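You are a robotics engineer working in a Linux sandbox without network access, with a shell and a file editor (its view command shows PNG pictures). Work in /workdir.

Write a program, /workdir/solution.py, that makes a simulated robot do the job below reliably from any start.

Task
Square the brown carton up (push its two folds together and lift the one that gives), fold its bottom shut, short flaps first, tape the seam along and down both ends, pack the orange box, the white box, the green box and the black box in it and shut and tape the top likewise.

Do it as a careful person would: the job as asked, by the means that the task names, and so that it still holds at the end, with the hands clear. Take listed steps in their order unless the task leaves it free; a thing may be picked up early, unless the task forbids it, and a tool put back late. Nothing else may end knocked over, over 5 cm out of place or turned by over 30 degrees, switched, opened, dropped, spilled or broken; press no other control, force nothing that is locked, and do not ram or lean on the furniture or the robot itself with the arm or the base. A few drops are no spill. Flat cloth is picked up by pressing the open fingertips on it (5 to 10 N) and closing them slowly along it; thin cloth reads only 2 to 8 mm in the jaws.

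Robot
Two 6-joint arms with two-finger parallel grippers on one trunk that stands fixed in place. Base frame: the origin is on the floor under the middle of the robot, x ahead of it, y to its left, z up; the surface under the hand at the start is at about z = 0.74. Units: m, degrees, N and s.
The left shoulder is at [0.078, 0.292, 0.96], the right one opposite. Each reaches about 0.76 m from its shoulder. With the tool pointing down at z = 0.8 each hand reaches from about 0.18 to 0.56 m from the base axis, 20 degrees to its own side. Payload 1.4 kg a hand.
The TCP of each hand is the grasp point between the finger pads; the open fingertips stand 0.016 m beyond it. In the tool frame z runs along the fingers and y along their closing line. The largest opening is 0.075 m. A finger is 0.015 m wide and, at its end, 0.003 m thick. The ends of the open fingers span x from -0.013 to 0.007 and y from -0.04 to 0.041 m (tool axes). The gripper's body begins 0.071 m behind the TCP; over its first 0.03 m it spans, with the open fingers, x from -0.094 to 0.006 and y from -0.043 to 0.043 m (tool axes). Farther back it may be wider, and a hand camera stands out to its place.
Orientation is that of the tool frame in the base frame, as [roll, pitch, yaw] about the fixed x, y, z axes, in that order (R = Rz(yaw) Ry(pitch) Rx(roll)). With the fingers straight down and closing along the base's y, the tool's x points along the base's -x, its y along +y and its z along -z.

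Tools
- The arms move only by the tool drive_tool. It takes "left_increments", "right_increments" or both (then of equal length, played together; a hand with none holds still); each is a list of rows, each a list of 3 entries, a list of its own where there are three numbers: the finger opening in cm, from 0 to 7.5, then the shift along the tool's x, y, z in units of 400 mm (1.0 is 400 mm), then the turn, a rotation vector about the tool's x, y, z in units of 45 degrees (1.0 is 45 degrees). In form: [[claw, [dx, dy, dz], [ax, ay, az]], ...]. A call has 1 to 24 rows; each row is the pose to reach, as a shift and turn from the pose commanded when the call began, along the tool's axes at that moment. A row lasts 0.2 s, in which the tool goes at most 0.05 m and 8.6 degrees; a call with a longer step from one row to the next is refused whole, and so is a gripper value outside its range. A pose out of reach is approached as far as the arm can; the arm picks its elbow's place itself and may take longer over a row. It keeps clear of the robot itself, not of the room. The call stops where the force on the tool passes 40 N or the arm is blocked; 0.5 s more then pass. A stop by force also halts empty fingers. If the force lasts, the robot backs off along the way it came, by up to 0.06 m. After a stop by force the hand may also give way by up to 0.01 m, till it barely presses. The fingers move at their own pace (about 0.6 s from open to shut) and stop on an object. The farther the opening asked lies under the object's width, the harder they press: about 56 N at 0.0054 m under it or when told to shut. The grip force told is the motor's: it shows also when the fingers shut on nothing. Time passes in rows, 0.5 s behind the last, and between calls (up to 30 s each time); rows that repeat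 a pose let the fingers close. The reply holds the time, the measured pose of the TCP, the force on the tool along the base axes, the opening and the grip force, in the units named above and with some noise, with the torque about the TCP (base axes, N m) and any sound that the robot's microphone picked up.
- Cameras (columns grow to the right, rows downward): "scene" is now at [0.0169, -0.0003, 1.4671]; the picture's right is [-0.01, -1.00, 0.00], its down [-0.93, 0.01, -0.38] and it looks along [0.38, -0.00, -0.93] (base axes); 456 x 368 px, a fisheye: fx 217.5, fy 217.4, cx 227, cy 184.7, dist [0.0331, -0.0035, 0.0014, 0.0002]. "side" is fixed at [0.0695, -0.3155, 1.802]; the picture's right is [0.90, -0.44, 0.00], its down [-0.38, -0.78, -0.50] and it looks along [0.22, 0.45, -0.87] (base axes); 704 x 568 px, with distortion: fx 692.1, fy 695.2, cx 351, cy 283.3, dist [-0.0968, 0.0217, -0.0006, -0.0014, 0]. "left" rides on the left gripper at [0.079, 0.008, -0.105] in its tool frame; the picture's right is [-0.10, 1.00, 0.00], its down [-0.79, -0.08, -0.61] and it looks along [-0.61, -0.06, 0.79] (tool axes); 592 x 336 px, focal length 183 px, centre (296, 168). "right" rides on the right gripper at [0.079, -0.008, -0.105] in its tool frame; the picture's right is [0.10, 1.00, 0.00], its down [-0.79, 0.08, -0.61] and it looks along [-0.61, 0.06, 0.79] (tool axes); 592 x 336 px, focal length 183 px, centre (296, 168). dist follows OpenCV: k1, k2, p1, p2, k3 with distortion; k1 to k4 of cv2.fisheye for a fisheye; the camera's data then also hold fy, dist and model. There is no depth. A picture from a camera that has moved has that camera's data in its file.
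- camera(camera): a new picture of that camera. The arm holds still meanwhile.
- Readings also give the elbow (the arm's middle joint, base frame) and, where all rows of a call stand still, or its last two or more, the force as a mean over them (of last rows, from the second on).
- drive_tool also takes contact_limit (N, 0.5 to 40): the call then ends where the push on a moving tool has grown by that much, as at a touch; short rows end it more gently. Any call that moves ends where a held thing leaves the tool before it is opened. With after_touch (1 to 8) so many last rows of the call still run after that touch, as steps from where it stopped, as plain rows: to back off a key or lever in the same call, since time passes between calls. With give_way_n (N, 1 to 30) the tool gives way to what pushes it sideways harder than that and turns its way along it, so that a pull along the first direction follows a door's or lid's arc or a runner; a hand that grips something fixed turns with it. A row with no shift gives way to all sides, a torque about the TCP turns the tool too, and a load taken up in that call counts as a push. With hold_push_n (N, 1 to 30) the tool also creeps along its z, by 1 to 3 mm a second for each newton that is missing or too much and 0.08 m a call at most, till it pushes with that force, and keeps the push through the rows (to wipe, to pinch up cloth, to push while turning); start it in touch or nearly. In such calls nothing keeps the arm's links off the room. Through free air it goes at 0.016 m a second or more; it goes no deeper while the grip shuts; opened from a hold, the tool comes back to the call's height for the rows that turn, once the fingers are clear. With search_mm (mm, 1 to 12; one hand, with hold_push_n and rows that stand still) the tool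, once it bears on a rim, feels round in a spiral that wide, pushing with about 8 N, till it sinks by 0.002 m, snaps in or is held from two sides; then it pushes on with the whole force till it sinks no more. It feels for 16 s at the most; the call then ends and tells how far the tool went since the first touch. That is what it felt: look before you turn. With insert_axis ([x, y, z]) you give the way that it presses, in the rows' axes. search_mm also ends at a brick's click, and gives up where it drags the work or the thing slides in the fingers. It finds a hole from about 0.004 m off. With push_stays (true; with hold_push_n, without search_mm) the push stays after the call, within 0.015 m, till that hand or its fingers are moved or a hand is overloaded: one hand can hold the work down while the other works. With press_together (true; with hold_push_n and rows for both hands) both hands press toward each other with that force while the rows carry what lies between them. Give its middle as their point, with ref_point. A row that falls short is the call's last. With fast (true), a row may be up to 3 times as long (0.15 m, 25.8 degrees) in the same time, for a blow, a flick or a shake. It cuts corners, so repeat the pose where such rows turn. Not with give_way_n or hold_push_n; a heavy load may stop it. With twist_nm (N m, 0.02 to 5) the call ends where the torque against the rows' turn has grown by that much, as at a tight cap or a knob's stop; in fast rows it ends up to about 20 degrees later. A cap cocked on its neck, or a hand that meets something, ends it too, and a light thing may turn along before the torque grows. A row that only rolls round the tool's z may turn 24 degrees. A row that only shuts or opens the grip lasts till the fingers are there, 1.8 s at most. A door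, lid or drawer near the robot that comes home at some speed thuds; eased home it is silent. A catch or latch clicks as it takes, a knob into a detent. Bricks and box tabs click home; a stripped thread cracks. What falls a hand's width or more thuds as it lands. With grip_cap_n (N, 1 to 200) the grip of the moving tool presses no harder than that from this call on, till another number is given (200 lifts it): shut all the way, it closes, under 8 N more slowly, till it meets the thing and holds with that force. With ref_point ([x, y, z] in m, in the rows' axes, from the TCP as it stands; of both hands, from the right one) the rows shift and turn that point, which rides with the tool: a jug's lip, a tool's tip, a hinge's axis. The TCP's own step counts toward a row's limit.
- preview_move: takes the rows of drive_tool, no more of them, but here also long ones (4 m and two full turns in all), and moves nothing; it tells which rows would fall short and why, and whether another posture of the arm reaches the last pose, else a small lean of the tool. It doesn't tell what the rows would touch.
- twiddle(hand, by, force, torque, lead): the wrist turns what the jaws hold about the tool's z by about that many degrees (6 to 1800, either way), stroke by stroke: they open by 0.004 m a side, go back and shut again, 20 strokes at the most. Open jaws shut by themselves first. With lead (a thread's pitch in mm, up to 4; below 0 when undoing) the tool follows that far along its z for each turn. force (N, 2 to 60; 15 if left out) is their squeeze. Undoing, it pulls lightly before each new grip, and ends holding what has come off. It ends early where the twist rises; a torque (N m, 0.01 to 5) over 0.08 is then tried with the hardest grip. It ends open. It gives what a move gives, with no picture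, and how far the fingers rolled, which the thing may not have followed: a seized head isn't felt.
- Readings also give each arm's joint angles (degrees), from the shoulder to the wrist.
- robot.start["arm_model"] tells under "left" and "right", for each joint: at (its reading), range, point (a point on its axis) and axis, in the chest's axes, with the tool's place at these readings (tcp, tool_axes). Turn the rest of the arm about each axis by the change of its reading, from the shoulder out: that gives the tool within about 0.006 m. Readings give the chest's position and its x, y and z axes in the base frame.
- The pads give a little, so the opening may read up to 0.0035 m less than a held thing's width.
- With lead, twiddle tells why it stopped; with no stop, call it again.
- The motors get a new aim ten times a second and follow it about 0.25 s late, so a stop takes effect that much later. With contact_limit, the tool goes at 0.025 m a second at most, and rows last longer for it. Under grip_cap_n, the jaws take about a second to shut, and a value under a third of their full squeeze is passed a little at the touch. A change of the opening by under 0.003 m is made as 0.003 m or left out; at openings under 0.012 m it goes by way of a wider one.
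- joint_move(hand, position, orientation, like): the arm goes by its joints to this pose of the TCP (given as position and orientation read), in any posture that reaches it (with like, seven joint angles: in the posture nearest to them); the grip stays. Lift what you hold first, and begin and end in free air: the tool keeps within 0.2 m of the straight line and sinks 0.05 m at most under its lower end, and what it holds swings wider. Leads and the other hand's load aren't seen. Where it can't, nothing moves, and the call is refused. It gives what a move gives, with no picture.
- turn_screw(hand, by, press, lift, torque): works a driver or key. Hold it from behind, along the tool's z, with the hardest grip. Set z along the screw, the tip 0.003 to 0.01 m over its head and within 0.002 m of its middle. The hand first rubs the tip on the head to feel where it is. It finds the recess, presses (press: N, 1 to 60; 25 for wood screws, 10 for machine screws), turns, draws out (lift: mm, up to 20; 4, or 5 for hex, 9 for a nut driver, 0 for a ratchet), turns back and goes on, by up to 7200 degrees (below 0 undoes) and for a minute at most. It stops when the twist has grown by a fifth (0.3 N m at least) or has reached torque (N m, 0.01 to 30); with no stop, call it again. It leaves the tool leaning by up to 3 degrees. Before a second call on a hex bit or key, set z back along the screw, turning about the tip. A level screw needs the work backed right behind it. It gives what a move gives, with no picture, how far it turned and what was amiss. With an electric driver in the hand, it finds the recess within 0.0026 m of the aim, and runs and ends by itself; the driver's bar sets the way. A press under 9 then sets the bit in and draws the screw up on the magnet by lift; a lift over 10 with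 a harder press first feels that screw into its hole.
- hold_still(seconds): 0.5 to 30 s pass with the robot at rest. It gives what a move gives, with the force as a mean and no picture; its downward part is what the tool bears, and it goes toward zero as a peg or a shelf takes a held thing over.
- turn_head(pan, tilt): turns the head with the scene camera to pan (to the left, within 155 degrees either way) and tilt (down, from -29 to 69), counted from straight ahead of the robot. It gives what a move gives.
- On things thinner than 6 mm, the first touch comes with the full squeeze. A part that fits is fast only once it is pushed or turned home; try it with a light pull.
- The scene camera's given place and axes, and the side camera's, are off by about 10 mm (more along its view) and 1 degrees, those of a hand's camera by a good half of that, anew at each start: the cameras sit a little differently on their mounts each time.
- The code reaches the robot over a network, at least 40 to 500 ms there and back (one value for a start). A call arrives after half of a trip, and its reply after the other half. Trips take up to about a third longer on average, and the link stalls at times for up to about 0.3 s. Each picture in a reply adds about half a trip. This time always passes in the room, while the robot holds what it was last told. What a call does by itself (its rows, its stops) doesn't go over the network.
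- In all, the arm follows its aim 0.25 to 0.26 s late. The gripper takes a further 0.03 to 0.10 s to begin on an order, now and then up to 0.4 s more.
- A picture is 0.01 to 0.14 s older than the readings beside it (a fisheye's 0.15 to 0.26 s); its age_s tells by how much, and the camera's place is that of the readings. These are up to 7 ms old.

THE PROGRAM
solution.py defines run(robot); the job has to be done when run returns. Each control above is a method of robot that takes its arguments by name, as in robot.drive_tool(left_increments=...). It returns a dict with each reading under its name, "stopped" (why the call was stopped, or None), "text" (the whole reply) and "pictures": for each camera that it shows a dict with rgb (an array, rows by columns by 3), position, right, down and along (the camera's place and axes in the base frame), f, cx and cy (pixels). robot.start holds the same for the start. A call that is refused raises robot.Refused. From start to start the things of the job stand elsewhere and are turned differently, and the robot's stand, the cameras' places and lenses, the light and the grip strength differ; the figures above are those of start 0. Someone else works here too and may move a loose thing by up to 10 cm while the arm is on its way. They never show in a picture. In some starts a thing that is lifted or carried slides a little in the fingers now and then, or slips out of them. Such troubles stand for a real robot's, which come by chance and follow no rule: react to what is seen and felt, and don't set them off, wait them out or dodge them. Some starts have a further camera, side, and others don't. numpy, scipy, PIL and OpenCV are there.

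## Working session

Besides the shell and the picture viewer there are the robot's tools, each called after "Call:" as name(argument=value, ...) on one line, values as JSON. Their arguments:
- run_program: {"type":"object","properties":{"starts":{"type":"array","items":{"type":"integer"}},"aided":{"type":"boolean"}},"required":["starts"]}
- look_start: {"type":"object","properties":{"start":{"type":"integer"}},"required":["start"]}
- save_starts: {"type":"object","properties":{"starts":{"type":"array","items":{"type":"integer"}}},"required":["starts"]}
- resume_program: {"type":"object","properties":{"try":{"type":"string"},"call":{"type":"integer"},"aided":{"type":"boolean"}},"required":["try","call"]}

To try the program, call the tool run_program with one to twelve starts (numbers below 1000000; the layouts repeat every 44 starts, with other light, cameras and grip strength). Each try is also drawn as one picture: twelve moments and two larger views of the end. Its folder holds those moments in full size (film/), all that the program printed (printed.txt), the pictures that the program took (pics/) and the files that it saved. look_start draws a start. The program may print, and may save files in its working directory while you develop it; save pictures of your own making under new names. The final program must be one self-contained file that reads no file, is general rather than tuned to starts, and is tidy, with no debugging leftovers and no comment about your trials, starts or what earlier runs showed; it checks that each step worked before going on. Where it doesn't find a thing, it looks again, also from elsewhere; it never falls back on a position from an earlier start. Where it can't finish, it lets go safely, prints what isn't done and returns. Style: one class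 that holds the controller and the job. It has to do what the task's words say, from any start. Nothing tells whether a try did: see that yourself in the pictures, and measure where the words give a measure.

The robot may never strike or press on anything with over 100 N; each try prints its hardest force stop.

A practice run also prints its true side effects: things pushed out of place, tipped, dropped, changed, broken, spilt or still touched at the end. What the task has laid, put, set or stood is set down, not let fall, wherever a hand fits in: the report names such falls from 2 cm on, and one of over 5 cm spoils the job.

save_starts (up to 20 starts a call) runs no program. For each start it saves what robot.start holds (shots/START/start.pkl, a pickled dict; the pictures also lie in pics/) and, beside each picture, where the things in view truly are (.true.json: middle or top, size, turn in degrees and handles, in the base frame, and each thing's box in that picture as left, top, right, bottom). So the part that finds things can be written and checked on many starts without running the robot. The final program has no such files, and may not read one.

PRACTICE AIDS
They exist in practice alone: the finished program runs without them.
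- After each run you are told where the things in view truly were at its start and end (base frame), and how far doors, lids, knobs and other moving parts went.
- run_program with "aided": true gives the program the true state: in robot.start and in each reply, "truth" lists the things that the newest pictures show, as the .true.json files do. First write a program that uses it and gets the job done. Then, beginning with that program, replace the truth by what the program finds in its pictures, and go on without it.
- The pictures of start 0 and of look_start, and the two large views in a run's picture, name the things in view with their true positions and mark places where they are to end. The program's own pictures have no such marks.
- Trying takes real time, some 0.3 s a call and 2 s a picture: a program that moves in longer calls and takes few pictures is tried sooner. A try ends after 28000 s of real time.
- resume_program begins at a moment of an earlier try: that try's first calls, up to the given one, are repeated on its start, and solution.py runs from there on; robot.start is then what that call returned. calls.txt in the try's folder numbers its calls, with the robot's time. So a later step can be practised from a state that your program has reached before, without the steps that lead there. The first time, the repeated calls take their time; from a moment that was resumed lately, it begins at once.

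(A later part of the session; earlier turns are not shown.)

Call:
run_program(starts=[2036,2037,2038,2039,2040,2041,2042,2043,2044,2045,2046,2047])

```text
start 2036: the program ran to its end; ended at 1089 s after 624 calls; force stops 0; side effects: none; picture: runs/103_start2036/film.png
truly, at the start (base frame, m): orange box middle [0.534, -0.082, 0.757], turned 8.0 degrees; brown carton inside top [0.351, 0.143, 0.808], turned -112.0 degrees; white box middle [0.586, -0.003, 0.757], turned -173.0 degrees; green box middle [0.616, 0.213, 0.757], turned 122.0 degrees; black box middle [0.577, 0.102, 0.757], turned 59.0 degrees; brown carton left bottom flap middle [0.329, 0.184, 0.748], turned to 0.0 degrees (shut 90.0, open 0.0); brown carton front bottom flap middle [0.315, 0.157, 0.742], turned to 0.0 degrees (shut 90.0, open 0.0); brown carton left wall middle [0.399, 0.156, 0.748], turned to 2.0 degrees (shut 90.0, open 0.0); brown carton back wall middle [0.34, 0.007, 0.75], turned to 178.0 degrees (shut 90.0, open 0.0); brown carton back top flap middle [0.413, -0.022, 0.75], turned to 0.0 degrees (shut 90.0, open 0.0); brown carton right bottom flap middle [0.259, 0.007, 0.744], turned to -0.0 degrees (shut 90.0, open 0.0); brown carton back bottom flap middle [0.267, 0.036, 0.75], turned to 0.0 degrees (shut 90.0, open 0.0); brown carton left top flap middle [0.469, 0.129, 0.748], turned to 0.0 degrees (shut 90.0, open 0.0); brown carton front top flap middle [0.461, 0.099, 0.742], turned to 0.0 degrees (shut 90.0, open 0.0); red tape gun middle [0.45, 0.365, 0.769], turned 3.0 degrees; blue case middle [0.55, -0.272, 0.761], turned -90.0 degrees
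truly, at the end (base frame, m): brown carton middle [0.352, 0.015, 0.787], turned 22.0 degrees; orange box middle [0.324, -0.081, 0.764], turned 114.0 degrees; brown carton inside top [0.377, -0.047, 0.748], turned 22.0 degrees; white box middle [0.388, -0.054, 0.76], turned -68.0 degrees; green box middle [0.316, -0.08, 0.798], turned -66.0 degrees; black box middle [0.379, -0.06, 0.794], turned 113.0 degrees; roll hub middle [0.29, 0.555, 0.756], turned -90.0 degrees; clamp disc middle [0.3, 0.695, 0.747], turned -90.0 degrees; white guide roller middle [0.405, 0.535, 0.762], turned -90.0 degrees; black guide roller middle [0.47, 0.535, 0.762], turned -90.0 degrees; guard film roll middle [0.29, 0.835, 0.755], turned -90.0 degrees; red tape gun middle [0.449, 0.364, 0.769], turned 1.0 degrees
truly, parts that move: brown carton left bottom flap turns from 90 (shut) to 0 (open) degrees: 0 at the start, 0 to 166.6 on the way, 89.7 at the end; brown carton front bottom flap turns from 90 (shut) to 0 (open) degrees: 0 at the start, -0.7 to 90.7 on the way, 90 at the end; brown carton left wall turns from 90 (shut) to 0 (open) degrees: 2 at the start, 2 to 135 on the way, 88.4 at the end; brown carton back wall turns from 90 (shut) to 0 (open) degrees: 178 at the start, 45 to 178 on the way, 91.6 at the end; brown carton back top flap turns from 90 (shut) to 0 (open) degrees: 0 at the start, 0 to 90.4 on the way, 88.8 at the end; brown carton right bottom flap turns from 90 (shut) to 0 (open) degrees: -0 at the start, -0 to 164.5 on the way, 93.2 at the end; brown carton back bottom flap turns from 90 (shut) to 0 (open) degrees: 0 at the start, -21.1 to 90.7 on the way, 90 at the end; brown carton left top flap turns from 90 (shut) to 0 (open) degrees: 0 at the start, 0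 to 104.4 on the way, 89.8 at the end
The carton is packed, and shut and taped at both ends.

start 2037: the program ran to its end; ended at 1172 s after 621 calls; force stops 0; side effects: none; picture: runs/103_start2037/film.png
truly, at the start (base frame, m): orange box middle [0.604, -0.106, 0.757], turned 68.0 degrees; brown carton inside top [0.288, 0.127, 0.808], turned -122.0 degrees; white box middle [0.488, 0.014, 0.757], turned -40.0 degrees; green box middle [0.418, -0.096, 0.757], turned 78.0 degrees; black box middle [0.541, 0.121, 0.757], turned -60.0 degrees; brown carton left wall middle [0.338, 0.131, 0.748], turned to 2.0 degrees (shut 90.0, open 0.0); brown carton left bottom flap middle [0.275, 0.171, 0.748], turned to 0.0 degrees (shut 90.0, open 0.0); brown carton front bottom flap middle [0.255, 0.148, 0.742], turned to 0.0 degrees (shut 90.0, open 0.0); brown carton back top flap middle [0.32, -0.046, 0.75], turned to 0.0 degrees (shut 90.0, open 0.0); brown carton left top flap middle [0.401, 0.091, 0.748], turned to 0.0 degrees (shut 90.0, open 0.0); brown carton back wall middle [0.253, -0.004, 0.75], turned to 178.0 degrees (shut 90.0, open 0.0); brown carton front top flap middle [0.389, 0.064, 0.742], turned to 0.0 degrees (shut 90.0, open 0.0); brown carton back bottom flap middle [0.186, 0.038, 0.75], turned to 0.0 degrees (shut 90.0, open 0.0); red tape gun middle [0.434, 0.371, 0.769], turned -1.0 degrees; blue case middle [0.5, -0.272, 0.761], turned -90.0 degrees
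truly, at the end (base frame, m): brown carton middle [0.34, 0.007, 0.787], turned 30.0 degrees; orange box middle [0.322, -0.092, 0.764], turned 118.0 degrees; white box middle [0.388, -0.06, 0.76], turned -60.0 degrees; black box middle [0.377, -0.065, 0.794], turned 120.0 degrees; roll hub middle [0.24, 0.555, 0.756], turned -90.0 degrees; white guide roller middle [0.355, 0.535, 0.762], turned -90.0 degrees; clamp disc middle [0.25, 0.695, 0.747], turned -90.0 degrees; black guide roller middle [0.42, 0.535, 0.762], turned -90.0 degrees; red tape gun middle [0.429, 0.366, 0.769], turned -3.0 degrees; red end cap middle [0.49, 0.535, 0.747], turned 90.0 degrees; guard film roll middle [0.24, 0.835, 0.755], turned -90.0 degrees
truly, parts that move: brown carton left wall turns from 90 (shut) to 0 (open) degrees: 2 at the start, 2 to 135 on the way, 88.8 at the end; brown carton left bottom flap turns from 90 (shut) to 0 (open) degrees: 0 at the start, 0 to 167.6 on the way, 89.7 at the end; brown carton front bottom flap turns from 90 (shut) to 0 (open) degrees: 0 at the start, 0 to 90.8 on the way, 90 at the end; brown carton back top flap turns from 90 (shut) to 0 (open) degrees: 0 at the start, -0.3 to 90.4 on the way, 90.3 at the end; brown carton left top flap turns from 90 (shut) to 0 (open) degrees: 0 at the start, 0 to 104.4 on the way, 89.9 at the end; brown carton back wall turns from 90 (shut) to 0 (open) degrees: 178 at the start, 45 to 178 on the way, 91.2 at the end; brown carton front top flap turns from 90 (shut) to 0 (open) degrees: 0 at the start, 0 to 90.9 on the way, 90.2 at the end; brown carton back bottom flap turns from 90 (shut) to 0 (open) degrees: 0 at the start, -28.5 to 90.7 on the way, 90 at the end
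The carton is packed, and shut and taped at both ends.

start 2038: the program ran to its end; ended at 1301 s after 664 calls; force stops 0; side effects: none; picture: runs/103_start2038/film.png
truly, at the start (base frame, m): orange box middle [0.603, -0.18, 0.757], turned -1.0 degrees; brown carton inside top [0.433, 0.102, 0.808], turned -83.0 degrees; white box middle [0.718, 0.158, 0.757], turned 74.0 degrees; green box middle [0.68, -0.028, 0.757], turned 61.0 degrees; black box middle [0.628, 0.15, 0.757], turned -88.0 degrees; brown carton left bottom flap middle [0.394, 0.128, 0.748], turned to 0.0 degrees (shut 90.0, open 0.0); brown carton front bottom flap middle [0.394, 0.097, 0.742], turned to 0.0 degrees (shut 90.0, open 0.0); brown carton left wall middle [0.469, 0.137, 0.748], turned to 2.0 degrees (shut 90.0, open 0.0); brown carton back bottom flap middle [0.41, -0.032, 0.75], turned to 0.0 degrees (shut 90.0, open 0.0); brown carton left top flap middle [0.543, 0.146, 0.748], turned to 0.0 degrees (shut 90.0, open 0.0); brown carton front top flap middle [0.551, 0.116, 0.742], turned to 0.0 degrees (shut 90.0, open 0.0); brown carton right bottom flap middle [0.417, -0.061, 0.744], turned to -0.0 degrees (shut 90.0, open 0.0); red tape gun middle [0.528, 0.328, 0.769], turned 8.0 degrees; brown carton back wall middle [0.488, -0.022, 0.75], turned to 178.0 degrees (shut 90.0, open 0.0); blue case middle [0.65, -0.322, 0.761], turned -90.0 degrees; brown carton right wall middle [0.492, -0.052, 0.744], turned to 2.0 degrees (shut 90.0, open 0.0)
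truly, at the end (base frame, m): brown carton middle [0.35, 0.014, 0.787], turned 23.0 degrees; orange box middle [0.323, -0.085, 0.764], turned 115.0 degrees; brown carton inside top [0.376, -0.048, 0.748], turned 23.0 degrees; white box middle [0.387, -0.058, 0.76], turned 113.0 degrees; green box middle [0.317, -0.085, 0.798], turned 115.0 degrees; black box middle [0.377, -0.06, 0.794], turned -67.0 degrees; roll hub middle [0.39, 0.505, 0.756], turned -90.0 degrees; clamp disc middle [0.4, 0.645, 0.747], turned -90.0 degrees; white guide roller middle [0.505, 0.485, 0.762], turned -90.0 degrees; guard film roll middle [0.39, 0.785, 0.755], turned -90.0 degrees
truly, parts that move: brown carton left bottom flap turns from 90 (shut) to 0 (open) degrees: 0 at the start, 0 to 165.9 on the way, 89.7 at the end; brown carton front bottom flap turns from 90 (shut) to 0 (open) degrees: 0 at the start, 0 to 90.7 on the way, 90 at the end; brown carton left wall turns from 90 (shut) to 0 (open) degrees: 2 at the start, 2 to 135 on the way, 88.4 at the end; brown carton back bottom flap turns from 90 (shut) to 0 (open) degrees: 0 at the start, -23.5 to 90.7 on the way, 90 at the end; brown carton left top flap turns from 90 (shut) to 0 (open) degrees: 0 at the start, 0 to 104.4 on the way, 89.9 at the end; brown carton front top flap turns from 90 (shut) to 0 (open) degrees: 0 at the start, 0 to 91.1 on the way, 90.2 at the end; brown carton right bottom flap turns from 90 (shut) to 0 (open) degrees: -0 at the start, -0 to 164.2 on the way, 93.9 at the end; brown carton back wall turns from 90 (shut) to 0 (open) degrees: 178 at the start, 45 to 178 on the way, 91.6 at the end
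The carton is packed, and shut and taped at both ends.

start 2039: the program ran to its end; ended at 1111 s after 683 calls; force stops 0; side effects: none; picture: runs/103_start2039/film.png
truly, at the start (base frame, m): brown carton middle [0.376, 0.026, 0.742], turned -71.0 degrees; orange box middle [0.669, -0.147, 0.757], turned -52.0 degrees; brown carton inside top [0.338, 0.013, 0.808], turned -71.0 degrees; white box middle [0.615, -0.025, 0.757], turned -32.0 degrees; green box middle [0.676, 0.092, 0.757], turned 106.0 degrees; black box middle [0.597, 0.12, 0.757], turned -81.0 degrees; brown carton back bottom flap middle [0.343, -0.122, 0.75], turned to 0.0 degrees (shut 90.0, open 0.0); brown carton back wall middle [0.418, -0.097, 0.75], turned to 178.0 degrees (shut 90.0, open 0.0); brown carton front bottom flap middle [0.301, 0.001, 0.742], turned to 0.0 degrees (shut 90.0, open 0.0); brown carton left wall middle [0.366, 0.055, 0.748], turned to 2.0 degrees (shut 90.0, open 0.0); brown carton left bottom flap middle [0.295, 0.03, 0.748], turned to 0.0 degrees (shut 90.0, open 0.0); brown carton left top flap middle [0.437, 0.079, 0.748], turned to 0.0 degrees (shut 90.0, open 0.0); brown carton back top flap middle [0.492, -0.072, 0.75], turned to 0.0 degrees (shut 90.0, open 0.0); brown carton front top flap middle [0.45, 0.051, 0.742], turned to 0.0 degrees (shut 90.0, open 0.0); red tape gun middle [0.47, 0.283, 0.769], turned 9.0 degrees; roll hub middle [0.34, 0.455, 0.756], turned -90.0 degrees
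truly, at the end (base frame, m): brown carton middle [0.372, -0.01, 0.787], turned 24.0 degrees; orange box middle [0.345, -0.104, 0.764], turned 111.0 degrees; brown carton inside top [0.399, -0.071, 0.748], turned 24.0 degrees; white box middle [0.41, -0.076, 0.76], turned 113.0 degrees; green box middle [0.344, -0.113, 0.798], turned -63.0 degrees; black box middle [0.399, -0.081, 0.794], turned 114.0 degrees; roll hub middle [0.34, 0.455, 0.756], turned -90.0 degrees; clamp disc middle [0.35, 0.595, 0.747], turned -90.0 degrees; white guide roller middle [0.455, 0.435, 0.762], turned -90.0 degrees; guard film roll middle [0.34, 0.735, 0.755], turned -90.0 degrees; black guide roller middle [0.52, 0.435, 0.762], turned -90.0 degrees
truly, parts that move: brown carton back bottom flap turns from 90 (shut) to 0 (open) degrees: 0 at the start, -20.4 to 90.5 on the way, 90 at the end; brown carton back wall turns from 90 (shut) to 0 (open) degrees: 178 at the start, 45 to 178 on the way, 92.8 at the end; brown carton front bottom flap turns from 90 (shut) to 0 (open) degrees: 0 at the start, 0 to 90.6 on the way, 90 at the end; brown carton left wall turns from 90 (shut) to 0 (open) degrees: 2 at the start, 2 to 135 on the way, 87.2 at the end; brown carton left bottom flap turns from 90 (shut) to 0 (open) degrees: 0 at the start, 0 to 167 on the way, 89.6 at the end; brown carton left top flap turns from 90 (shut) to 0 (open) degrees: 0 at the start, 0 to 104.5 on the way, 89.9 at the end; brown carton back top flap turns from 90 (shut) to 0 (open) degrees: 0 at the start, -0.1 to 90.4 on the way, 90.3 at the end; brown carton front top flap turns from 90 (shut) to 0 (open) degrees: 0 at the start, -1.5 to 90.8 on the way, 90.2 at the end
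The carton is packed, and shut and taped at both ends.

start 2040: the program ran to its end; ended at 1162 s after 650 calls; force stops 0; side effects: none; picture: runs/103_start2040/film.png
truly, at the start (base frame, m): brown carton middle [0.319, 0.123, 0.742], turned -74.0 degrees; orange box middle [0.577, -0.149, 0.757], turned -112.0 degrees; brown carton inside top [0.281, 0.112, 0.808], turned -74.0 degrees; white box middle [0.543, 0.017, 0.757], turned -22.0 degrees; green box middle [0.533, 0.17, 0.757], turned -125.0 degrees; black box middle [0.631, -0.021, 0.757], turned 95.0 degrees; brown carton left wall middle [0.31, 0.152, 0.748], turned to 2.0 degrees (shut 90.0, open 0.0); brown carton left top flap middle [0.382, 0.173, 0.748], turned to 0.0 degrees (shut 90.0, open 0.0); brown carton back bottom flap middle [0.28, -0.023, 0.75], turned to 0.0 degrees (shut 90.0, open 0.0); brown carton back wall middle [0.355, -0.001, 0.75], turned to 178.0 degrees (shut 90.0, open 0.0); brown carton front top flap middle [0.394, 0.145, 0.742], turned to 0.0 degrees (shut 90.0, open 0.0); brown carton left bottom flap middle [0.238, 0.131, 0.748], turned to 0.0 degrees (shut 90.0, open 0.0); brown carton front bottom flap middle [0.243, 0.101, 0.742], turned to 0.0 degrees (shut 90.0, open 0.0); brown carton back top flap middle [0.431, 0.021, 0.75], turned to 0.0 degrees (shut 90.0, open 0.0); red tape gun middle [0.458, 0.316, 0.769], turned 3.0 degrees; white guide roller middle [0.405, 0.485, 0.762], turned -90.0 degrees
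truly, at the end (base frame, m): brown carton middle [0.351, 0.014, 0.787], turned 20.0 degrees; orange box middle [0.318, -0.077, 0.764], turned -72.0 degrees; brown carton inside top [0.374, -0.048, 0.748], turned 20.0 degrees; white box middle [0.385, -0.056, 0.76], turned 109.0 degrees; green box middle [0.315, -0.081, 0.798], turned 113.0 degrees; black box middle [0.374, -0.056, 0.794], turned 110.0 degrees; roll hub middle [0.29, 0.505, 0.756], turned -90.0 degrees; clamp disc middle [0.3, 0.645, 0.747], turned -90.0 degrees; white guide roller middle [0.405, 0.485, 0.762], turned -90.0 degrees; guard film roll middle [0.29, 0.785, 0.755], turned -90.0 degrees; black guide roller middle [0.47, 0.485, 0.762], turned -90.0 degrees
truly, parts that move: brown carton left wall turns from 90 (shut) to 0 (open) degrees: 2 at the start, 2 to 135.1 on the way, 87.4 at the end; brown carton left top flap turns from 90 (shut) to 0 (open) degrees: 0 at the start, 0 to 104.3 on the way, 89.9 at the end; brown carton back bottom flap turns from 90 (shut) to 0 (open) degrees: 0 at the start, -21.2 to 90.6 on the way, 90 at the end; brown carton back wall turns from 90 (shut) to 0 (open) degrees: 178 at the start, 45 to 178 on the way, 92.6 at the end; brown carton front top flap turns from 90 (shut) to 0 (open) degrees: 0 at the start, -0.4 to 90.8 on the way, 90.2 at the end; brown carton left bottom flap turns from 90 (shut) to 0 (open) degrees: 0 at the start, 0 to 167.3 on the way, 89.7 at the end; brown carton front bottom flap turns from 90 (shut) to 0 (open) degrees: 0 at the start, 0 to 90.6 on the way, 90 at the end; brown carton back top flap turns from 90 (shut) to 0 (open) degrees: 0 at the start, -0.1 to 90.4 on the way, 90.3 at the end
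The carton is packed, and shut and taped at both ends.

start 2041: the program ran to its end; ended at 1486 s after 724 calls; force stops 0; side effects: none; picture: runs/103_start2041/film.png
truly, at the start (base frame, m): orange box middle [0.485, -0.088, 0.757], turned 107.0 degrees; brown carton inside top [0.315, 0.185, 0.808], turned -90.0 degrees; white box middle [0.516, 0.022, 0.757], turned 34.0 degrees; green box middle [0.566, 0.118, 0.757], turned 23.0 degrees; black box middle [0.617, 0.224, 0.757], turned -173.0 degrees; brown carton right bottom flap middle [0.28, 0.025, 0.744], turned to -0.0 degrees (shut 90.0, open 0.0); brown carton back wall middle [0.355, 0.055, 0.75], turned to 178.0 degrees (shut 90.0, open 0.0); brown carton back bottom flap middle [0.276, 0.055, 0.75], turned to 0.0 degrees (shut 90.0, open 0.0); brown carton back top flap middle [0.434, 0.055, 0.75], turned to 0.0 degrees (shut 90.0, open 0.0); brown carton left bottom flap middle [0.28, 0.215, 0.748], turned to 0.0 degrees (shut 90.0, open 0.0); brown carton left wall middle [0.355, 0.215, 0.748], turned to 2.0 degrees (shut 90.0, open 0.0); brown carton front bottom flap middle [0.276, 0.185, 0.742], turned to 0.0 degrees (shut 90.0, open 0.0); brown carton left top flap middle [0.43, 0.215, 0.748], turned to 0.0 degrees (shut 90.0, open 0.0); brown carton front top flap middle [0.434, 0.185, 0.742], turned to 0.0 degrees (shut 90.0, open 0.0); red tape gun middle [0.409, 0.379, 0.769], turned 10.0 degrees; blue case middle [0.55, -0.272, 0.761], turned -90.0 degrees
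truly, at the end (base frame, m): brown carton middle [0.352, 0.017, 0.787], turned 24.0 degrees; orange box middle [0.332, -0.088, 0.764], turned -63.0 degrees; brown carton inside top [0.379, -0.044, 0.748], turned 24.0 degrees; white box middle [0.391, -0.049, 0.762], turned 113.0 degrees; green box middle [0.323, -0.084, 0.798], turned 115.0 degrees; black box middle [0.386, -0.064, 0.796], turned 113.0 degrees; roll hub middle [0.29, 0.555, 0.756], turned -90.0 degrees; clamp disc middle [0.3, 0.695, 0.747], turned -90.0 degrees; white guide roller middle [0.405, 0.535, 0.762], turned -90.0 degrees; red tape gun middle [0.41, 0.378, 0.769], turned 9.0 degrees; black guide roller middle [0.47, 0.535, 0.762], turned -90.0 degrees; guard film roll middle [0.29, 0.835, 0.755], turned -90.0 degrees
truly, parts that move: brown carton right bottom flap turns from 90 (shut) to 0 (open) degrees: -0 at the start, -0 to 163.4 on the way, 89.7 at the end; brown carton back wall turns from 90 (shut) to 0 (open) degrees: 178 at the start, 45 to 178 on the way, 92.1 at the end; brown carton back bottom flap turns from 90 (shut) to 0 (open) degrees: 0 at the start, -28.9 to 90 on the way, 90 at the end; brown carton back top flap turns from 90 (shut) to 0 (open) degrees: 0 at the start, 0 to 90.4 on the way, 89 at the end; brown carton left bottom flap turns from 90 (shut) to 0 (open) degrees: 0 at the start, 0 to 167.7 on the way, 89.7 at the end; brown carton left wall turns from 90 (shut) to 0 (open) degrees: 2 at the start, 2 to 135 on the way, 87.9 at the end; brown carton front bottom flap turns from 90 (shut) to 0 (open) degrees: 0 at the start, 0 to 90.7 on the way, 90 at the end; brown carton left top flap turns from 90 (shut) to 0 (open) degrees: 0 at the start, 0 to 104.3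 on the way, 89.7 at the end
The carton is packed, and shut and taped at both ends.

start 2042: the program ran to its end; ended at 1268 s after 716 calls; force stops 0; side effects: none; picture: runs/103_start2042/film.png
truly, at the start (base frame, m): orange box middle [0.672, 0.033, 0.757], turned 121.0 degrees; brown carton inside top [0.378, 0.108, 0.808], turned -111.0 degrees; white box middle [0.567, 0.082, 0.757], turned -110.0 degrees; green box middle [0.689, 0.231, 0.757], turned 94.0 degrees; black box middle [0.593, 0.192, 0.757], turned -98.0 degrees; brown carton left bottom flap middle [0.356, 0.148, 0.748], turned to 0.0 degrees (shut 90.0, open 0.0); brown carton front bottom flap middle [0.342, 0.122, 0.742], turned to 0.0 degrees (shut 90.0, open 0.0); brown carton left wall middle [0.426, 0.122, 0.748], turned to 2.0 degrees (shut 90.0, open 0.0); brown carton back bottom flap middle [0.295, 0.0, 0.75], turned to 0.0 degrees (shut 90.0, open 0.0); brown carton back wall middle [0.369, -0.028, 0.75], turned to 178.0 degrees (shut 90.0, open 0.0); brown carton left top flap middle [0.496, 0.095, 0.748], turned to 0.0 degrees (shut 90.0, open 0.0); red tape gun middle [0.453, 0.385, 0.769], turned 3.0 degrees; brown carton back top flap middle [0.442, -0.056, 0.75], turned to 0.0 degrees (shut 90.0, open 0.0); brown carton front top flap middle [0.489, 0.065, 0.742], turned to 0.0 degrees (shut 90.0, open 0.0); white guide roller middle [0.455, 0.535, 0.762], turned -90.0 degrees; roll hub middle [0.34, 0.555, 0.756], turned -90.0 degrees
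truly, at the end (base frame, m): brown carton middle [0.346, 0.009, 0.787], turned 25.0 degrees; orange box middle [0.326, -0.089, 0.764], turned -66.0 degrees; white box middle [0.387, -0.057, 0.762], turned -65.0 degrees; green box middle [0.32, -0.093, 0.798], turned -63.0 degrees; black box middle [0.377, -0.064, 0.795], turned -65.0 degrees; roll hub middle [0.34, 0.555, 0.756], turned -90.0 degrees; clamp disc middle [0.35, 0.695, 0.747], turned -90.0 degrees; white guide roller middle [0.455, 0.535, 0.762], turned -90.0 degrees; red tape gun middle [0.463, 0.389, 0.769], turned 5.0 degrees; black guide roller middle [0.52, 0.535, 0.762], turned -90.0 degrees; guard film roll middle [0.34, 0.835, 0.755], turned -90.0 degrees
truly, parts that move: brown carton left bottom flap turns from 90 (shut) to 0 (open) degrees: 0 at the start, 0 to 167.1 on the way, 89.7 at the end; brown carton front bottom flap turns from 90 (shut) to 0 (open) degrees: 0 at the start, -1.5 to 90.7 on the way, 90 at the end; brown carton left wall turns from 90 (shut) to 0 (open) degrees: 2 at the start, 2 to 135 on the way, 87.7 at the end; brown carton back bottom flap turns from 90 (shut) to 0 (open) degrees: 0 at the start, -20.2 to 90.6 on the way, 90 at the end; brown carton back wall turns from 90 (shut) to 0 (open) degrees: 178 at the start, 45 to 178 on the way, 92.3 at the end; brown carton left top flap turns from 90 (shut) to 0 (open) degrees: 0 at the start, 0 to 104.2 on the way, 89.8 at the end; brown carton back top flap turns from 90 (shut) to 0 (open) degrees: 0 at the start, 0 to 90.4 on the way, 90.2 at the end; brown carton front top flap turns from 90 (shut) to 0 (open) degrees: 0 at the start, -0.1 to 90.9 on the way, 90.2 at the end
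The carton is packed, and shut and taped at both ends.

start 2043: the program ran to its end; ended at 1148 s after 670 calls; force stops 0; side effects: none; picture: runs/103_start2043/film.png
truly, at the start (base frame, m): orange box middle [0.608, -0.142, 0.757], turned 112.0 degrees; brown carton inside top [0.415, 0.085, 0.808], turned -90.0 degrees; white box middle [0.716, -0.071, 0.757], turned -32.0 degrees; green box middle [0.645, 0.109, 0.757], turned 2.0 degrees; black box middle [0.728, 0.13, 0.757], turned -80.0 degrees; brown carton left bottom flap middle [0.38, 0.115, 0.748], turned to 0.0 degrees (shut 90.0, open 0.0); brown carton front bottom flap middle [0.376, 0.085, 0.742], turned to 0.0 degrees (shut 90.0, open 0.0); brown carton left wall middle [0.455, 0.115, 0.748], turned to 2.0 degrees (shut 90.0, open 0.0); red tape gun middle [0.509, 0.279, 0.769], turned 10.0 degrees; brown carton left top flap middle [0.53, 0.115, 0.748], turned to 0.0 degrees (shut 90.0, open 0.0); brown carton front top flap middle [0.534, 0.085, 0.742], turned to 0.0 degrees (shut 90.0, open 0.0); brown carton back bottom flap middle [0.376, -0.045, 0.75], turned to 0.0 degrees (shut 90.0, open 0.0); roll hub middle [0.39, 0.455, 0.756], turned -90.0 degrees; brown carton back wall middle [0.455, -0.045, 0.75], turned to 178.0 degrees (shut 90.0, open 0.0); white guide roller middle [0.505, 0.435, 0.762], turned -90.0 degrees; brown carton right bottom flap middle [0.38, -0.075, 0.744], turned to -0.0 degrees (shut 90.0, open 0.0)
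truly, at the end (base frame, m): brown carton middle [0.356, -0.021, 0.787], turned 18.0 degrees; orange box middle [0.322, -0.12, 0.764], turned -71.0 degrees; brown carton inside top [0.376, -0.085, 0.748], turned 18.0 degrees; white box middle [0.387, -0.093, 0.762], turned 107.0 degrees; green box middle [0.313, -0.117, 0.798], turned 107.0 degrees; black box middle [0.377, -0.099, 0.795], turned 107.0 degrees; roll hub middle [0.39, 0.455, 0.756], turned -90.0 degrees; clamp disc middle [0.4, 0.595, 0.747], turned -90.0 degrees; guard film roll middle [0.39, 0.735, 0.755], turned -90.0 degrees; white guide roller middle [0.505, 0.435, 0.762], turned -90.0 degrees
truly, parts that move: brown carton left bottom flap turns from 90 (shut) to 0 (open) degrees: 0 at the start, 0 to 168.2 on the way, 89.7 at the end; brown carton front bottom flap turns from 90 (shut) to 0 (open) degrees: 0 at the start, -1.1 to 91 on the way, 90 at the end; brown carton left wall turns from 90 (shut) to 0 (open) degrees: 2 at the start, 2 to 135 on the way, 89.8 at the end; brown carton left top flap turns from 90 (shut) to 0 (open) degrees: 0 at the start, 0 to 104.3 on the way, 89.8 at the end; brown carton front top flap turns from 90 (shut) to 0 (open) degrees: 0 at the start, 0 to 91.2 on the way, 90.2 at the end; brown carton back bottom flap turns from 90 (shut) to 0 (open) degrees: 0 at the start, -27.7 to 90.9 on the way, 90 at the end; brown carton back wall turns from 90 (shut) to 0 (open) degrees: 178 at the start, 45 to 178 on the way, 90.2 at the end; brown carton right bottom flap turns from 90 (shut) to 0 (open) degrees: -0 at the start, -0.1 to 164.6 on the way, 89.7 at the end
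The carton is packed, and shut and taped at both ends.

start 2044: the program ran to its end; ended at 792 s after 486 calls; force stops 0; side effects: ct gun is still touched; picture: runs/103_start2044/film.png
truly, at the start (base frame, m): orange box middle [0.637, -0.157, 0.757], turned 112.0 degrees; brown carton inside top [0.365, 0.135, 0.808], turned -90.0 degrees; white box middle [0.625, -0.034, 0.757], turned 42.0 degrees; green box middle [0.574, 0.142, 0.757], turned -17.0 degrees; black box middle [0.676, 0.178, 0.757], turned 81.0 degrees; brown carton back bottom flap middle [0.326, 0.005, 0.75], turned to 0.0 degrees (shut 90.0, open 0.0); brown carton back wall middle [0.405, 0.005, 0.75], turned to 178.0 degrees (shut 90.0, open 0.0); brown carton left bottom flap middle [0.33, 0.165, 0.748], turned to 0.0 degrees (shut 90.0, open 0.0); brown carton front bottom flap middle [0.326, 0.135, 0.742], turned to 0.0 degrees (shut 90.0, open 0.0); brown carton left wall middle [0.405, 0.165, 0.748], turned to 2.0 degrees (shut 90.0, open 0.0); brown carton back top flap middle [0.484, 0.005, 0.75], turned to 0.0 degrees (shut 90.0, open 0.0); brown carton left top flap middle [0.48, 0.165, 0.748], turned to 0.0 degrees (shut 90.0, open 0.0); brown carton front top flap middle [0.484, 0.135, 0.742], turned to 0.0 degrees (shut 90.0, open 0.0); red tape gun middle [0.459, 0.329, 0.769], turned 10.0 degrees; blue case middle [0.6, -0.322, 0.761], turned -90.0 degrees; roll hub middle [0.34, 0.505, 0.756], turned -90.0 degrees
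truly, at the end (base frame, m): brown carton middle [0.378, 0.018, 0.851], turned -157.0 degrees; orange box middle [0.409, -0.383, 0.757], turned 180.0 degrees; white box middle [0.41, -0.301, 0.757], turned 0.0 degrees; green box middle [0.409, -0.462, 0.757], turned 0.0 degrees; black box middle [0.409, -0.541, 0.757], turned 0.0 degrees; roll hub middle [0.34, 0.505, 0.756], turned -90.0 degrees; clamp disc middle [0.35, 0.645, 0.747], turned -90.0 degrees; white guide roller middle [0.455, 0.485, 0.762], turned -90.0 degrees; guard film roll middle [0.34, 0.785, 0.755], turned -90.0 degrees; black guide roller middle [0.52, 0.485, 0.762], turned -90.0 degrees
truly, parts that move: brown carton back bottom flap turns from 90 (shut) to 0 (open) degrees: 0 at the start, -29.1 to 90.5 on the way, 52.8 at the end; brown carton back wall turns from 90 (shut) to 0 (open) degrees: 178 at the start, 45 to 178 on the way, 93 at the end; brown carton left bottom flap turns from 90 (shut) to 0 (open) degrees: 0 at the start, 0 to 166 on the way, 96.7 at the end; brown carton front bottom flap turns from 90 (shut) to 0 (open) degrees: 0 at the start, 0 to 90.6 on the way, 53.3 at the end; brown carton left wall turns from 90 (shut) to 0 (open) degrees: 2 at the start, 2 to 135.1 on the way, 87 at the end; brown carton back top flap turns from 90 (shut) to 0 (open) degrees: 0 at the start, 0 to 8.5 on the way, 2 at the end; brown carton left top flap turns from 90 (shut) to 0 (open) degrees: 0 at the start, 0 to 3.6 on the way, 1.2 at the end; brown carton front top flap turns from 90 (shut) to 0 (open) degrees: 0 at the start, 0 to 5.9 on the way, 1.4 at the end
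Stopped, as the tape gun is not where it was. Not done: taping the bottom, turning the carton over, packing the orange box, packing the white box, packing the green box, packing the black box, folding the top shut, taping the top, putting the tape gun back.

start 2045: the program ran to its end; ended at 1240 s after 630 calls; force stops 0; side effects: none; picture: runs/103_start2045/film.png
truly, at the start (base frame, m): orange box middle [0.591, -0.101, 0.757], turned -114.0 degrees; brown carton inside top [0.365, 0.135, 0.808], turned -90.0 degrees; white box middle [0.496, -0.157, 0.757], turned -87.0 degrees; green box middle [0.646, 0.035, 0.757], turned 109.0 degrees; black box middle [0.62, 0.172, 0.757], turned -144.0 degrees; brown carton left bottom flap middle [0.33, 0.165, 0.748], turned to 0.0 degrees (shut 90.0, open 0.0); brown carton left wall middle [0.405, 0.165, 0.748], turned to 2.0 degrees (shut 90.0, open 0.0); brown carton front bottom flap middle [0.326, 0.135, 0.742], turned to 0.0 degrees (shut 90.0, open 0.0); brown carton left top flap middle [0.48, 0.165, 0.748], turned to 0.0 degrees (shut 90.0, open 0.0); brown carton front top flap middle [0.484, 0.135, 0.742], turned to 0.0 degrees (shut 90.0, open 0.0); brown carton back bottom flap middle [0.326, 0.005, 0.75], turned to 0.0 degrees (shut 90.0, open 0.0); brown carton back wall middle [0.405, 0.005, 0.75], turned to 178.0 degrees (shut 90.0, open 0.0); red tape gun middle [0.459, 0.329, 0.769], turned 10.0 degrees; brown carton back top flap middle [0.484, 0.005, 0.75], turned to 0.0 degrees (shut 90.0, open 0.0); white guide roller middle [0.455, 0.485, 0.762], turned -90.0 degrees; roll hub middle [0.34, 0.505, 0.756], turned -90.0 degrees
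truly, at the end (base frame, m): brown carton middle [0.347, 0.009, 0.787], turned 25.0 degrees; orange box middle [0.329, -0.086, 0.764], turned -66.0 degrees; brown carton inside top [0.376, -0.051, 0.748], turned 25.0 degrees; white box middle [0.389, -0.053, 0.762], turned 115.0 degrees; green box middle [0.322, -0.09, 0.798], turned -64.0 degrees; black box middle [0.38, -0.061, 0.796], turned -65.0 degrees; roll hub middle [0.34, 0.505, 0.756], turned -90.0 degrees; clamp disc middle [0.35, 0.645, 0.747], turned -90.0 degrees; white guide roller middle [0.455, 0.485, 0.762], turned -90.0 degrees; guard film roll middle [0.34, 0.785, 0.755], turned -90.0 degrees
truly, parts that move: brown carton left bottom flap turns from 90 (shut) to 0 (open) degrees: 0 at the start, 0 to 166.3 on the way, 89.7 at the end; brown carton left wall turns from 90 (shut) to 0 (open) degrees: 2 at the start, 2 to 135 on the way, 87.1 at the end; brown carton front bottom flap turns from 90 (shut) to 0 (open) degrees: 0 at the start, -1.5 to 90.7 on the way, 90 at the end; brown carton left top flap turns from 90 (shut) to 0 (open) degrees: 0 at the start, 0 to 103.6 on the way, 89.7 at the end; brown carton front top flap turns from 90 (shut) to 0 (open) degrees: 0 at the start, -0.1 to 90.8 on the way, 90.1 at the end; brown carton back bottom flap turns from 90 (shut) to 0 (open) degrees: 0 at the start, -28.3 to 90.1 on the way, 90 at the end; brown carton back wall turns from 90 (shut) to 0 (open) degrees: 178 at the start, 45 to 178 on the way, 92.9 at the end; brown carton back top flap turns from 90 (shut) to 0 (open) degrees: 0 at the start, 0 to 90.4 on the way, 89.5 at the end
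The carton is packed, and shut and taped at both ends.

start 2046: the program ran to its end; ended at 1303 s after 690 calls; force stops 0; side effects: none; picture: runs/103_start2046/film.png
truly, at the start (base frame, m): orange box middle [0.657, -0.191, 0.757], turned 24.0 degrees; brown carton inside top [0.352, -0.016, 0.808], turned -81.0 degrees; white box middle [0.729, 0.012, 0.757], turned -117.0 degrees; green box middle [0.586, -0.07, 0.757], turned -69.0 degrees; black box middle [0.557, 0.133, 0.757], turned -70.0 degrees; brown carton back bottom flap middle [0.333, -0.151, 0.75], turned to 0.0 degrees (shut 90.0, open 0.0); brown carton back wall middle [0.411, -0.139, 0.75], turned to 178.0 degrees (shut 90.0, open 0.0); brown carton left bottom flap middle [0.313, 0.008, 0.748], turned to 0.0 degrees (shut 90.0, open 0.0); brown carton left wall middle [0.387, 0.019, 0.748], turned to 2.0 degrees (shut 90.0, open 0.0); brown carton front bottom flap middle [0.313, -0.022, 0.742], turned to 0.0 degrees (shut 90.0, open 0.0); brown carton back top flap middle [0.489, -0.127, 0.75], turned to 0.0 degrees (shut 90.0, open 0.0); brown carton left top flap middle [0.461, 0.031, 0.748], turned to 0.0 degrees (shut 90.0, open 0.0); brown carton front top flap middle [0.469, 0.001, 0.742], turned to 0.0 degrees (shut 90.0, open 0.0); red tape gun middle [0.521, 0.285, 0.769], turned 11.0 degrees; blue case middle [0.65, -0.372, 0.761], turned -90.0 degrees; roll hub middle [0.39, 0.455, 0.756], turned -90.0 degrees
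truly, at the end (base frame, m): brown carton middle [0.354, -0.016, 0.787], turned 18.0 degrees; orange box middle [0.317, -0.109, 0.764], turned 109.0 degrees; brown carton inside top [0.375, -0.08, 0.748], turned 18.0 degrees; white box middle [0.387, -0.093, 0.76], turned -71.0 degrees; green box middle [0.313, -0.113, 0.798], turned 109.0 degrees; black box middle [0.377, -0.093, 0.794], turned 108.0 degrees; roll hub middle [0.39, 0.455, 0.756], turned -90.0 degrees; clamp disc middle [0.4, 0.595, 0.747], turned -90.0 degrees; guard film roll middle [0.39, 0.735, 0.755], turned -90.0 degrees; white guide roller middle [0.505, 0.435, 0.762], turned -90.0 degrees
truly, parts that move: brown carton back bottom flap turns from 90 (shut) to 0 (open) degrees: 0 at the start, -28.1 to 90.8 on the way, 90 at the end; brown carton back wall turns from 90 (shut) to 0 (open) degrees: 178 at the start, 45 to 178 on the way, 90.6 at the end; brown carton left bottom flap turns from 90 (shut) to 0 (open) degrees: 0 at the start, 0 to 167.3 on the way, 89.7 at the end; brown carton left wall turns from 90 (shut) to 0 (open) degrees: 2 at the start, 2 to 135.1 on the way, 89.4 at the end; brown carton front bottom flap turns from 90 (shut) to 0 (open) degrees: 0 at the start, -1 to 90.9 on the way, 90 at the end; brown carton back top flap turns from 90 (shut) to 0 (open) degrees: 0 at the start, 0 to 90.4 on the way, 90.2 at the end; brown carton left top flap turns from 90 (shut) to 0 (open) degrees: 0 at the start, 0 to 104.2 on the way, 89.9 at the end; brown carton front top flap turns from 90 (shut) to 0 (open) degrees: 0 at the start, 0 to 91.3 on the way, 90.3 at the end
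The carton is packed, and shut and taped at both ends.

start 2047: the program ran to its end; ended at 1151 s after 652 calls; force stops 0; side effects: none; picture: runs/103_start2047/film.png
truly, at the start (base frame, m): orange box middle [0.537, -0.167, 0.757], turned -18.0 degrees; brown carton inside top [0.326, 0.005, 0.808], turned -100.0 degrees; white box middle [0.574, -0.073, 0.757], turned -83.0 degrees; green box middle [0.578, 0.022, 0.757], turned -80.0 degrees; black box middle [0.519, 0.127, 0.757], turned -120.0 degrees; brown carton left bottom flap middle [0.297, 0.04, 0.748], turned to 0.0 degrees (shut 90.0, open 0.0); brown carton left wall middle [0.371, 0.027, 0.748], turned to 2.0 degrees (shut 90.0, open 0.0); brown carton front bottom flap middle [0.288, 0.012, 0.742], turned to 0.0 degrees (shut 90.0, open 0.0); brown carton left top flap middle [0.444, 0.014, 0.748], turned to 0.0 degrees (shut 90.0, open 0.0); brown carton front top flap middle [0.443, -0.016, 0.742], turned to 0.0 degrees (shut 90.0, open 0.0); red tape gun middle [0.419, 0.287, 0.769], turned 9.0 degrees; brown carton back bottom flap middle [0.265, -0.116, 0.75], turned to 0.0 degrees (shut 90.0, open 0.0); brown carton back wall middle [0.342, -0.13, 0.75], turned to 178.0 degrees (shut 90.0, open 0.0); brown carton right bottom flap middle [0.263, -0.147, 0.744], turned to -0.0 degrees (shut 90.0, open 0.0); brown carton back top flap middle [0.42, -0.144, 0.75], turned to 0.0 degrees (shut 90.0, open 0.0); brown carton right wall middle [0.337, -0.16, 0.744], turned to 2.0 degrees (shut 90.0, open 0.0)
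truly, at the end (base frame, m): brown carton middle [0.347, -0.016, 0.787], turned 21.0 degrees; orange box middle [0.317, -0.107, 0.764], turned 114.0 degrees; brown carton inside top [0.371, -0.078, 0.748], turned 21.0 degrees; white box middle [0.383, -0.086, 0.76], turned -69.0 degrees; green box middle [0.309, -0.106, 0.798], turned 113.0 degrees; black box middle [0.371, -0.085, 0.794], turned -69.0 degrees; roll hub middle [0.29, 0.455, 0.756], turned -90.0 degrees; clamp disc middle [0.3, 0.595, 0.747], turned -90.0 degrees; white guide roller middle [0.405, 0.435, 0.762], turned -90.0 degrees; guard film roll middle [0.29, 0.735, 0.755], turned -90.0 degrees; black guide roller middle [0.47, 0.435, 0.762], turned -90.0 degrees; brake washer middle [0.405, 0.755, 0.744], turned -90.0 degrees; red tape gun middle [0.43, 0.285, 0.769], turned 7.0 degrees
truly, parts that move: brown carton left bottom flap turns from 90 (shut) to 0 (open) degrees: 0 at the start, 0 to 166.4 on the way, 89.7 at the end; brown carton left wall turns from 90 (shut) to 0 (open) degrees: 2 at the start, 2 to 135.1 on the way, 88.2 at the end; brown carton front bottom flap turns from 90 (shut) to 0 (open) degrees: 0 at the start, -1 to 90.7 on the way, 90 at the end; brown carton left top flap turns from 90 (shut) to 0 (open) degrees: 0 at the start, 0 to 104.5 on the way, 89.9 at the end; brown carton front top flap turns from 90 (shut) to 0 (open) degrees: 0 at the start, -1.4 to 91 on the way, 90.2 at the end; brown carton back bottom flap turns from 90 (shut) to 0 (open) degrees: 0 at the start, -21.7 to 90.7 on the way, 90 at the end; brown carton back wall turns from 90 (shut) to 0 (open) degrees: 178 at the start, 45 to 178 on the way, 91.8 at the end; brown carton right bottom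 flap turns from 90 (shut) to 0 (open) degrees: -0 at the start, -0 to 165.5 on the way, 93.9 at the end
The carton is packed, and shut and taped at both ends.
```

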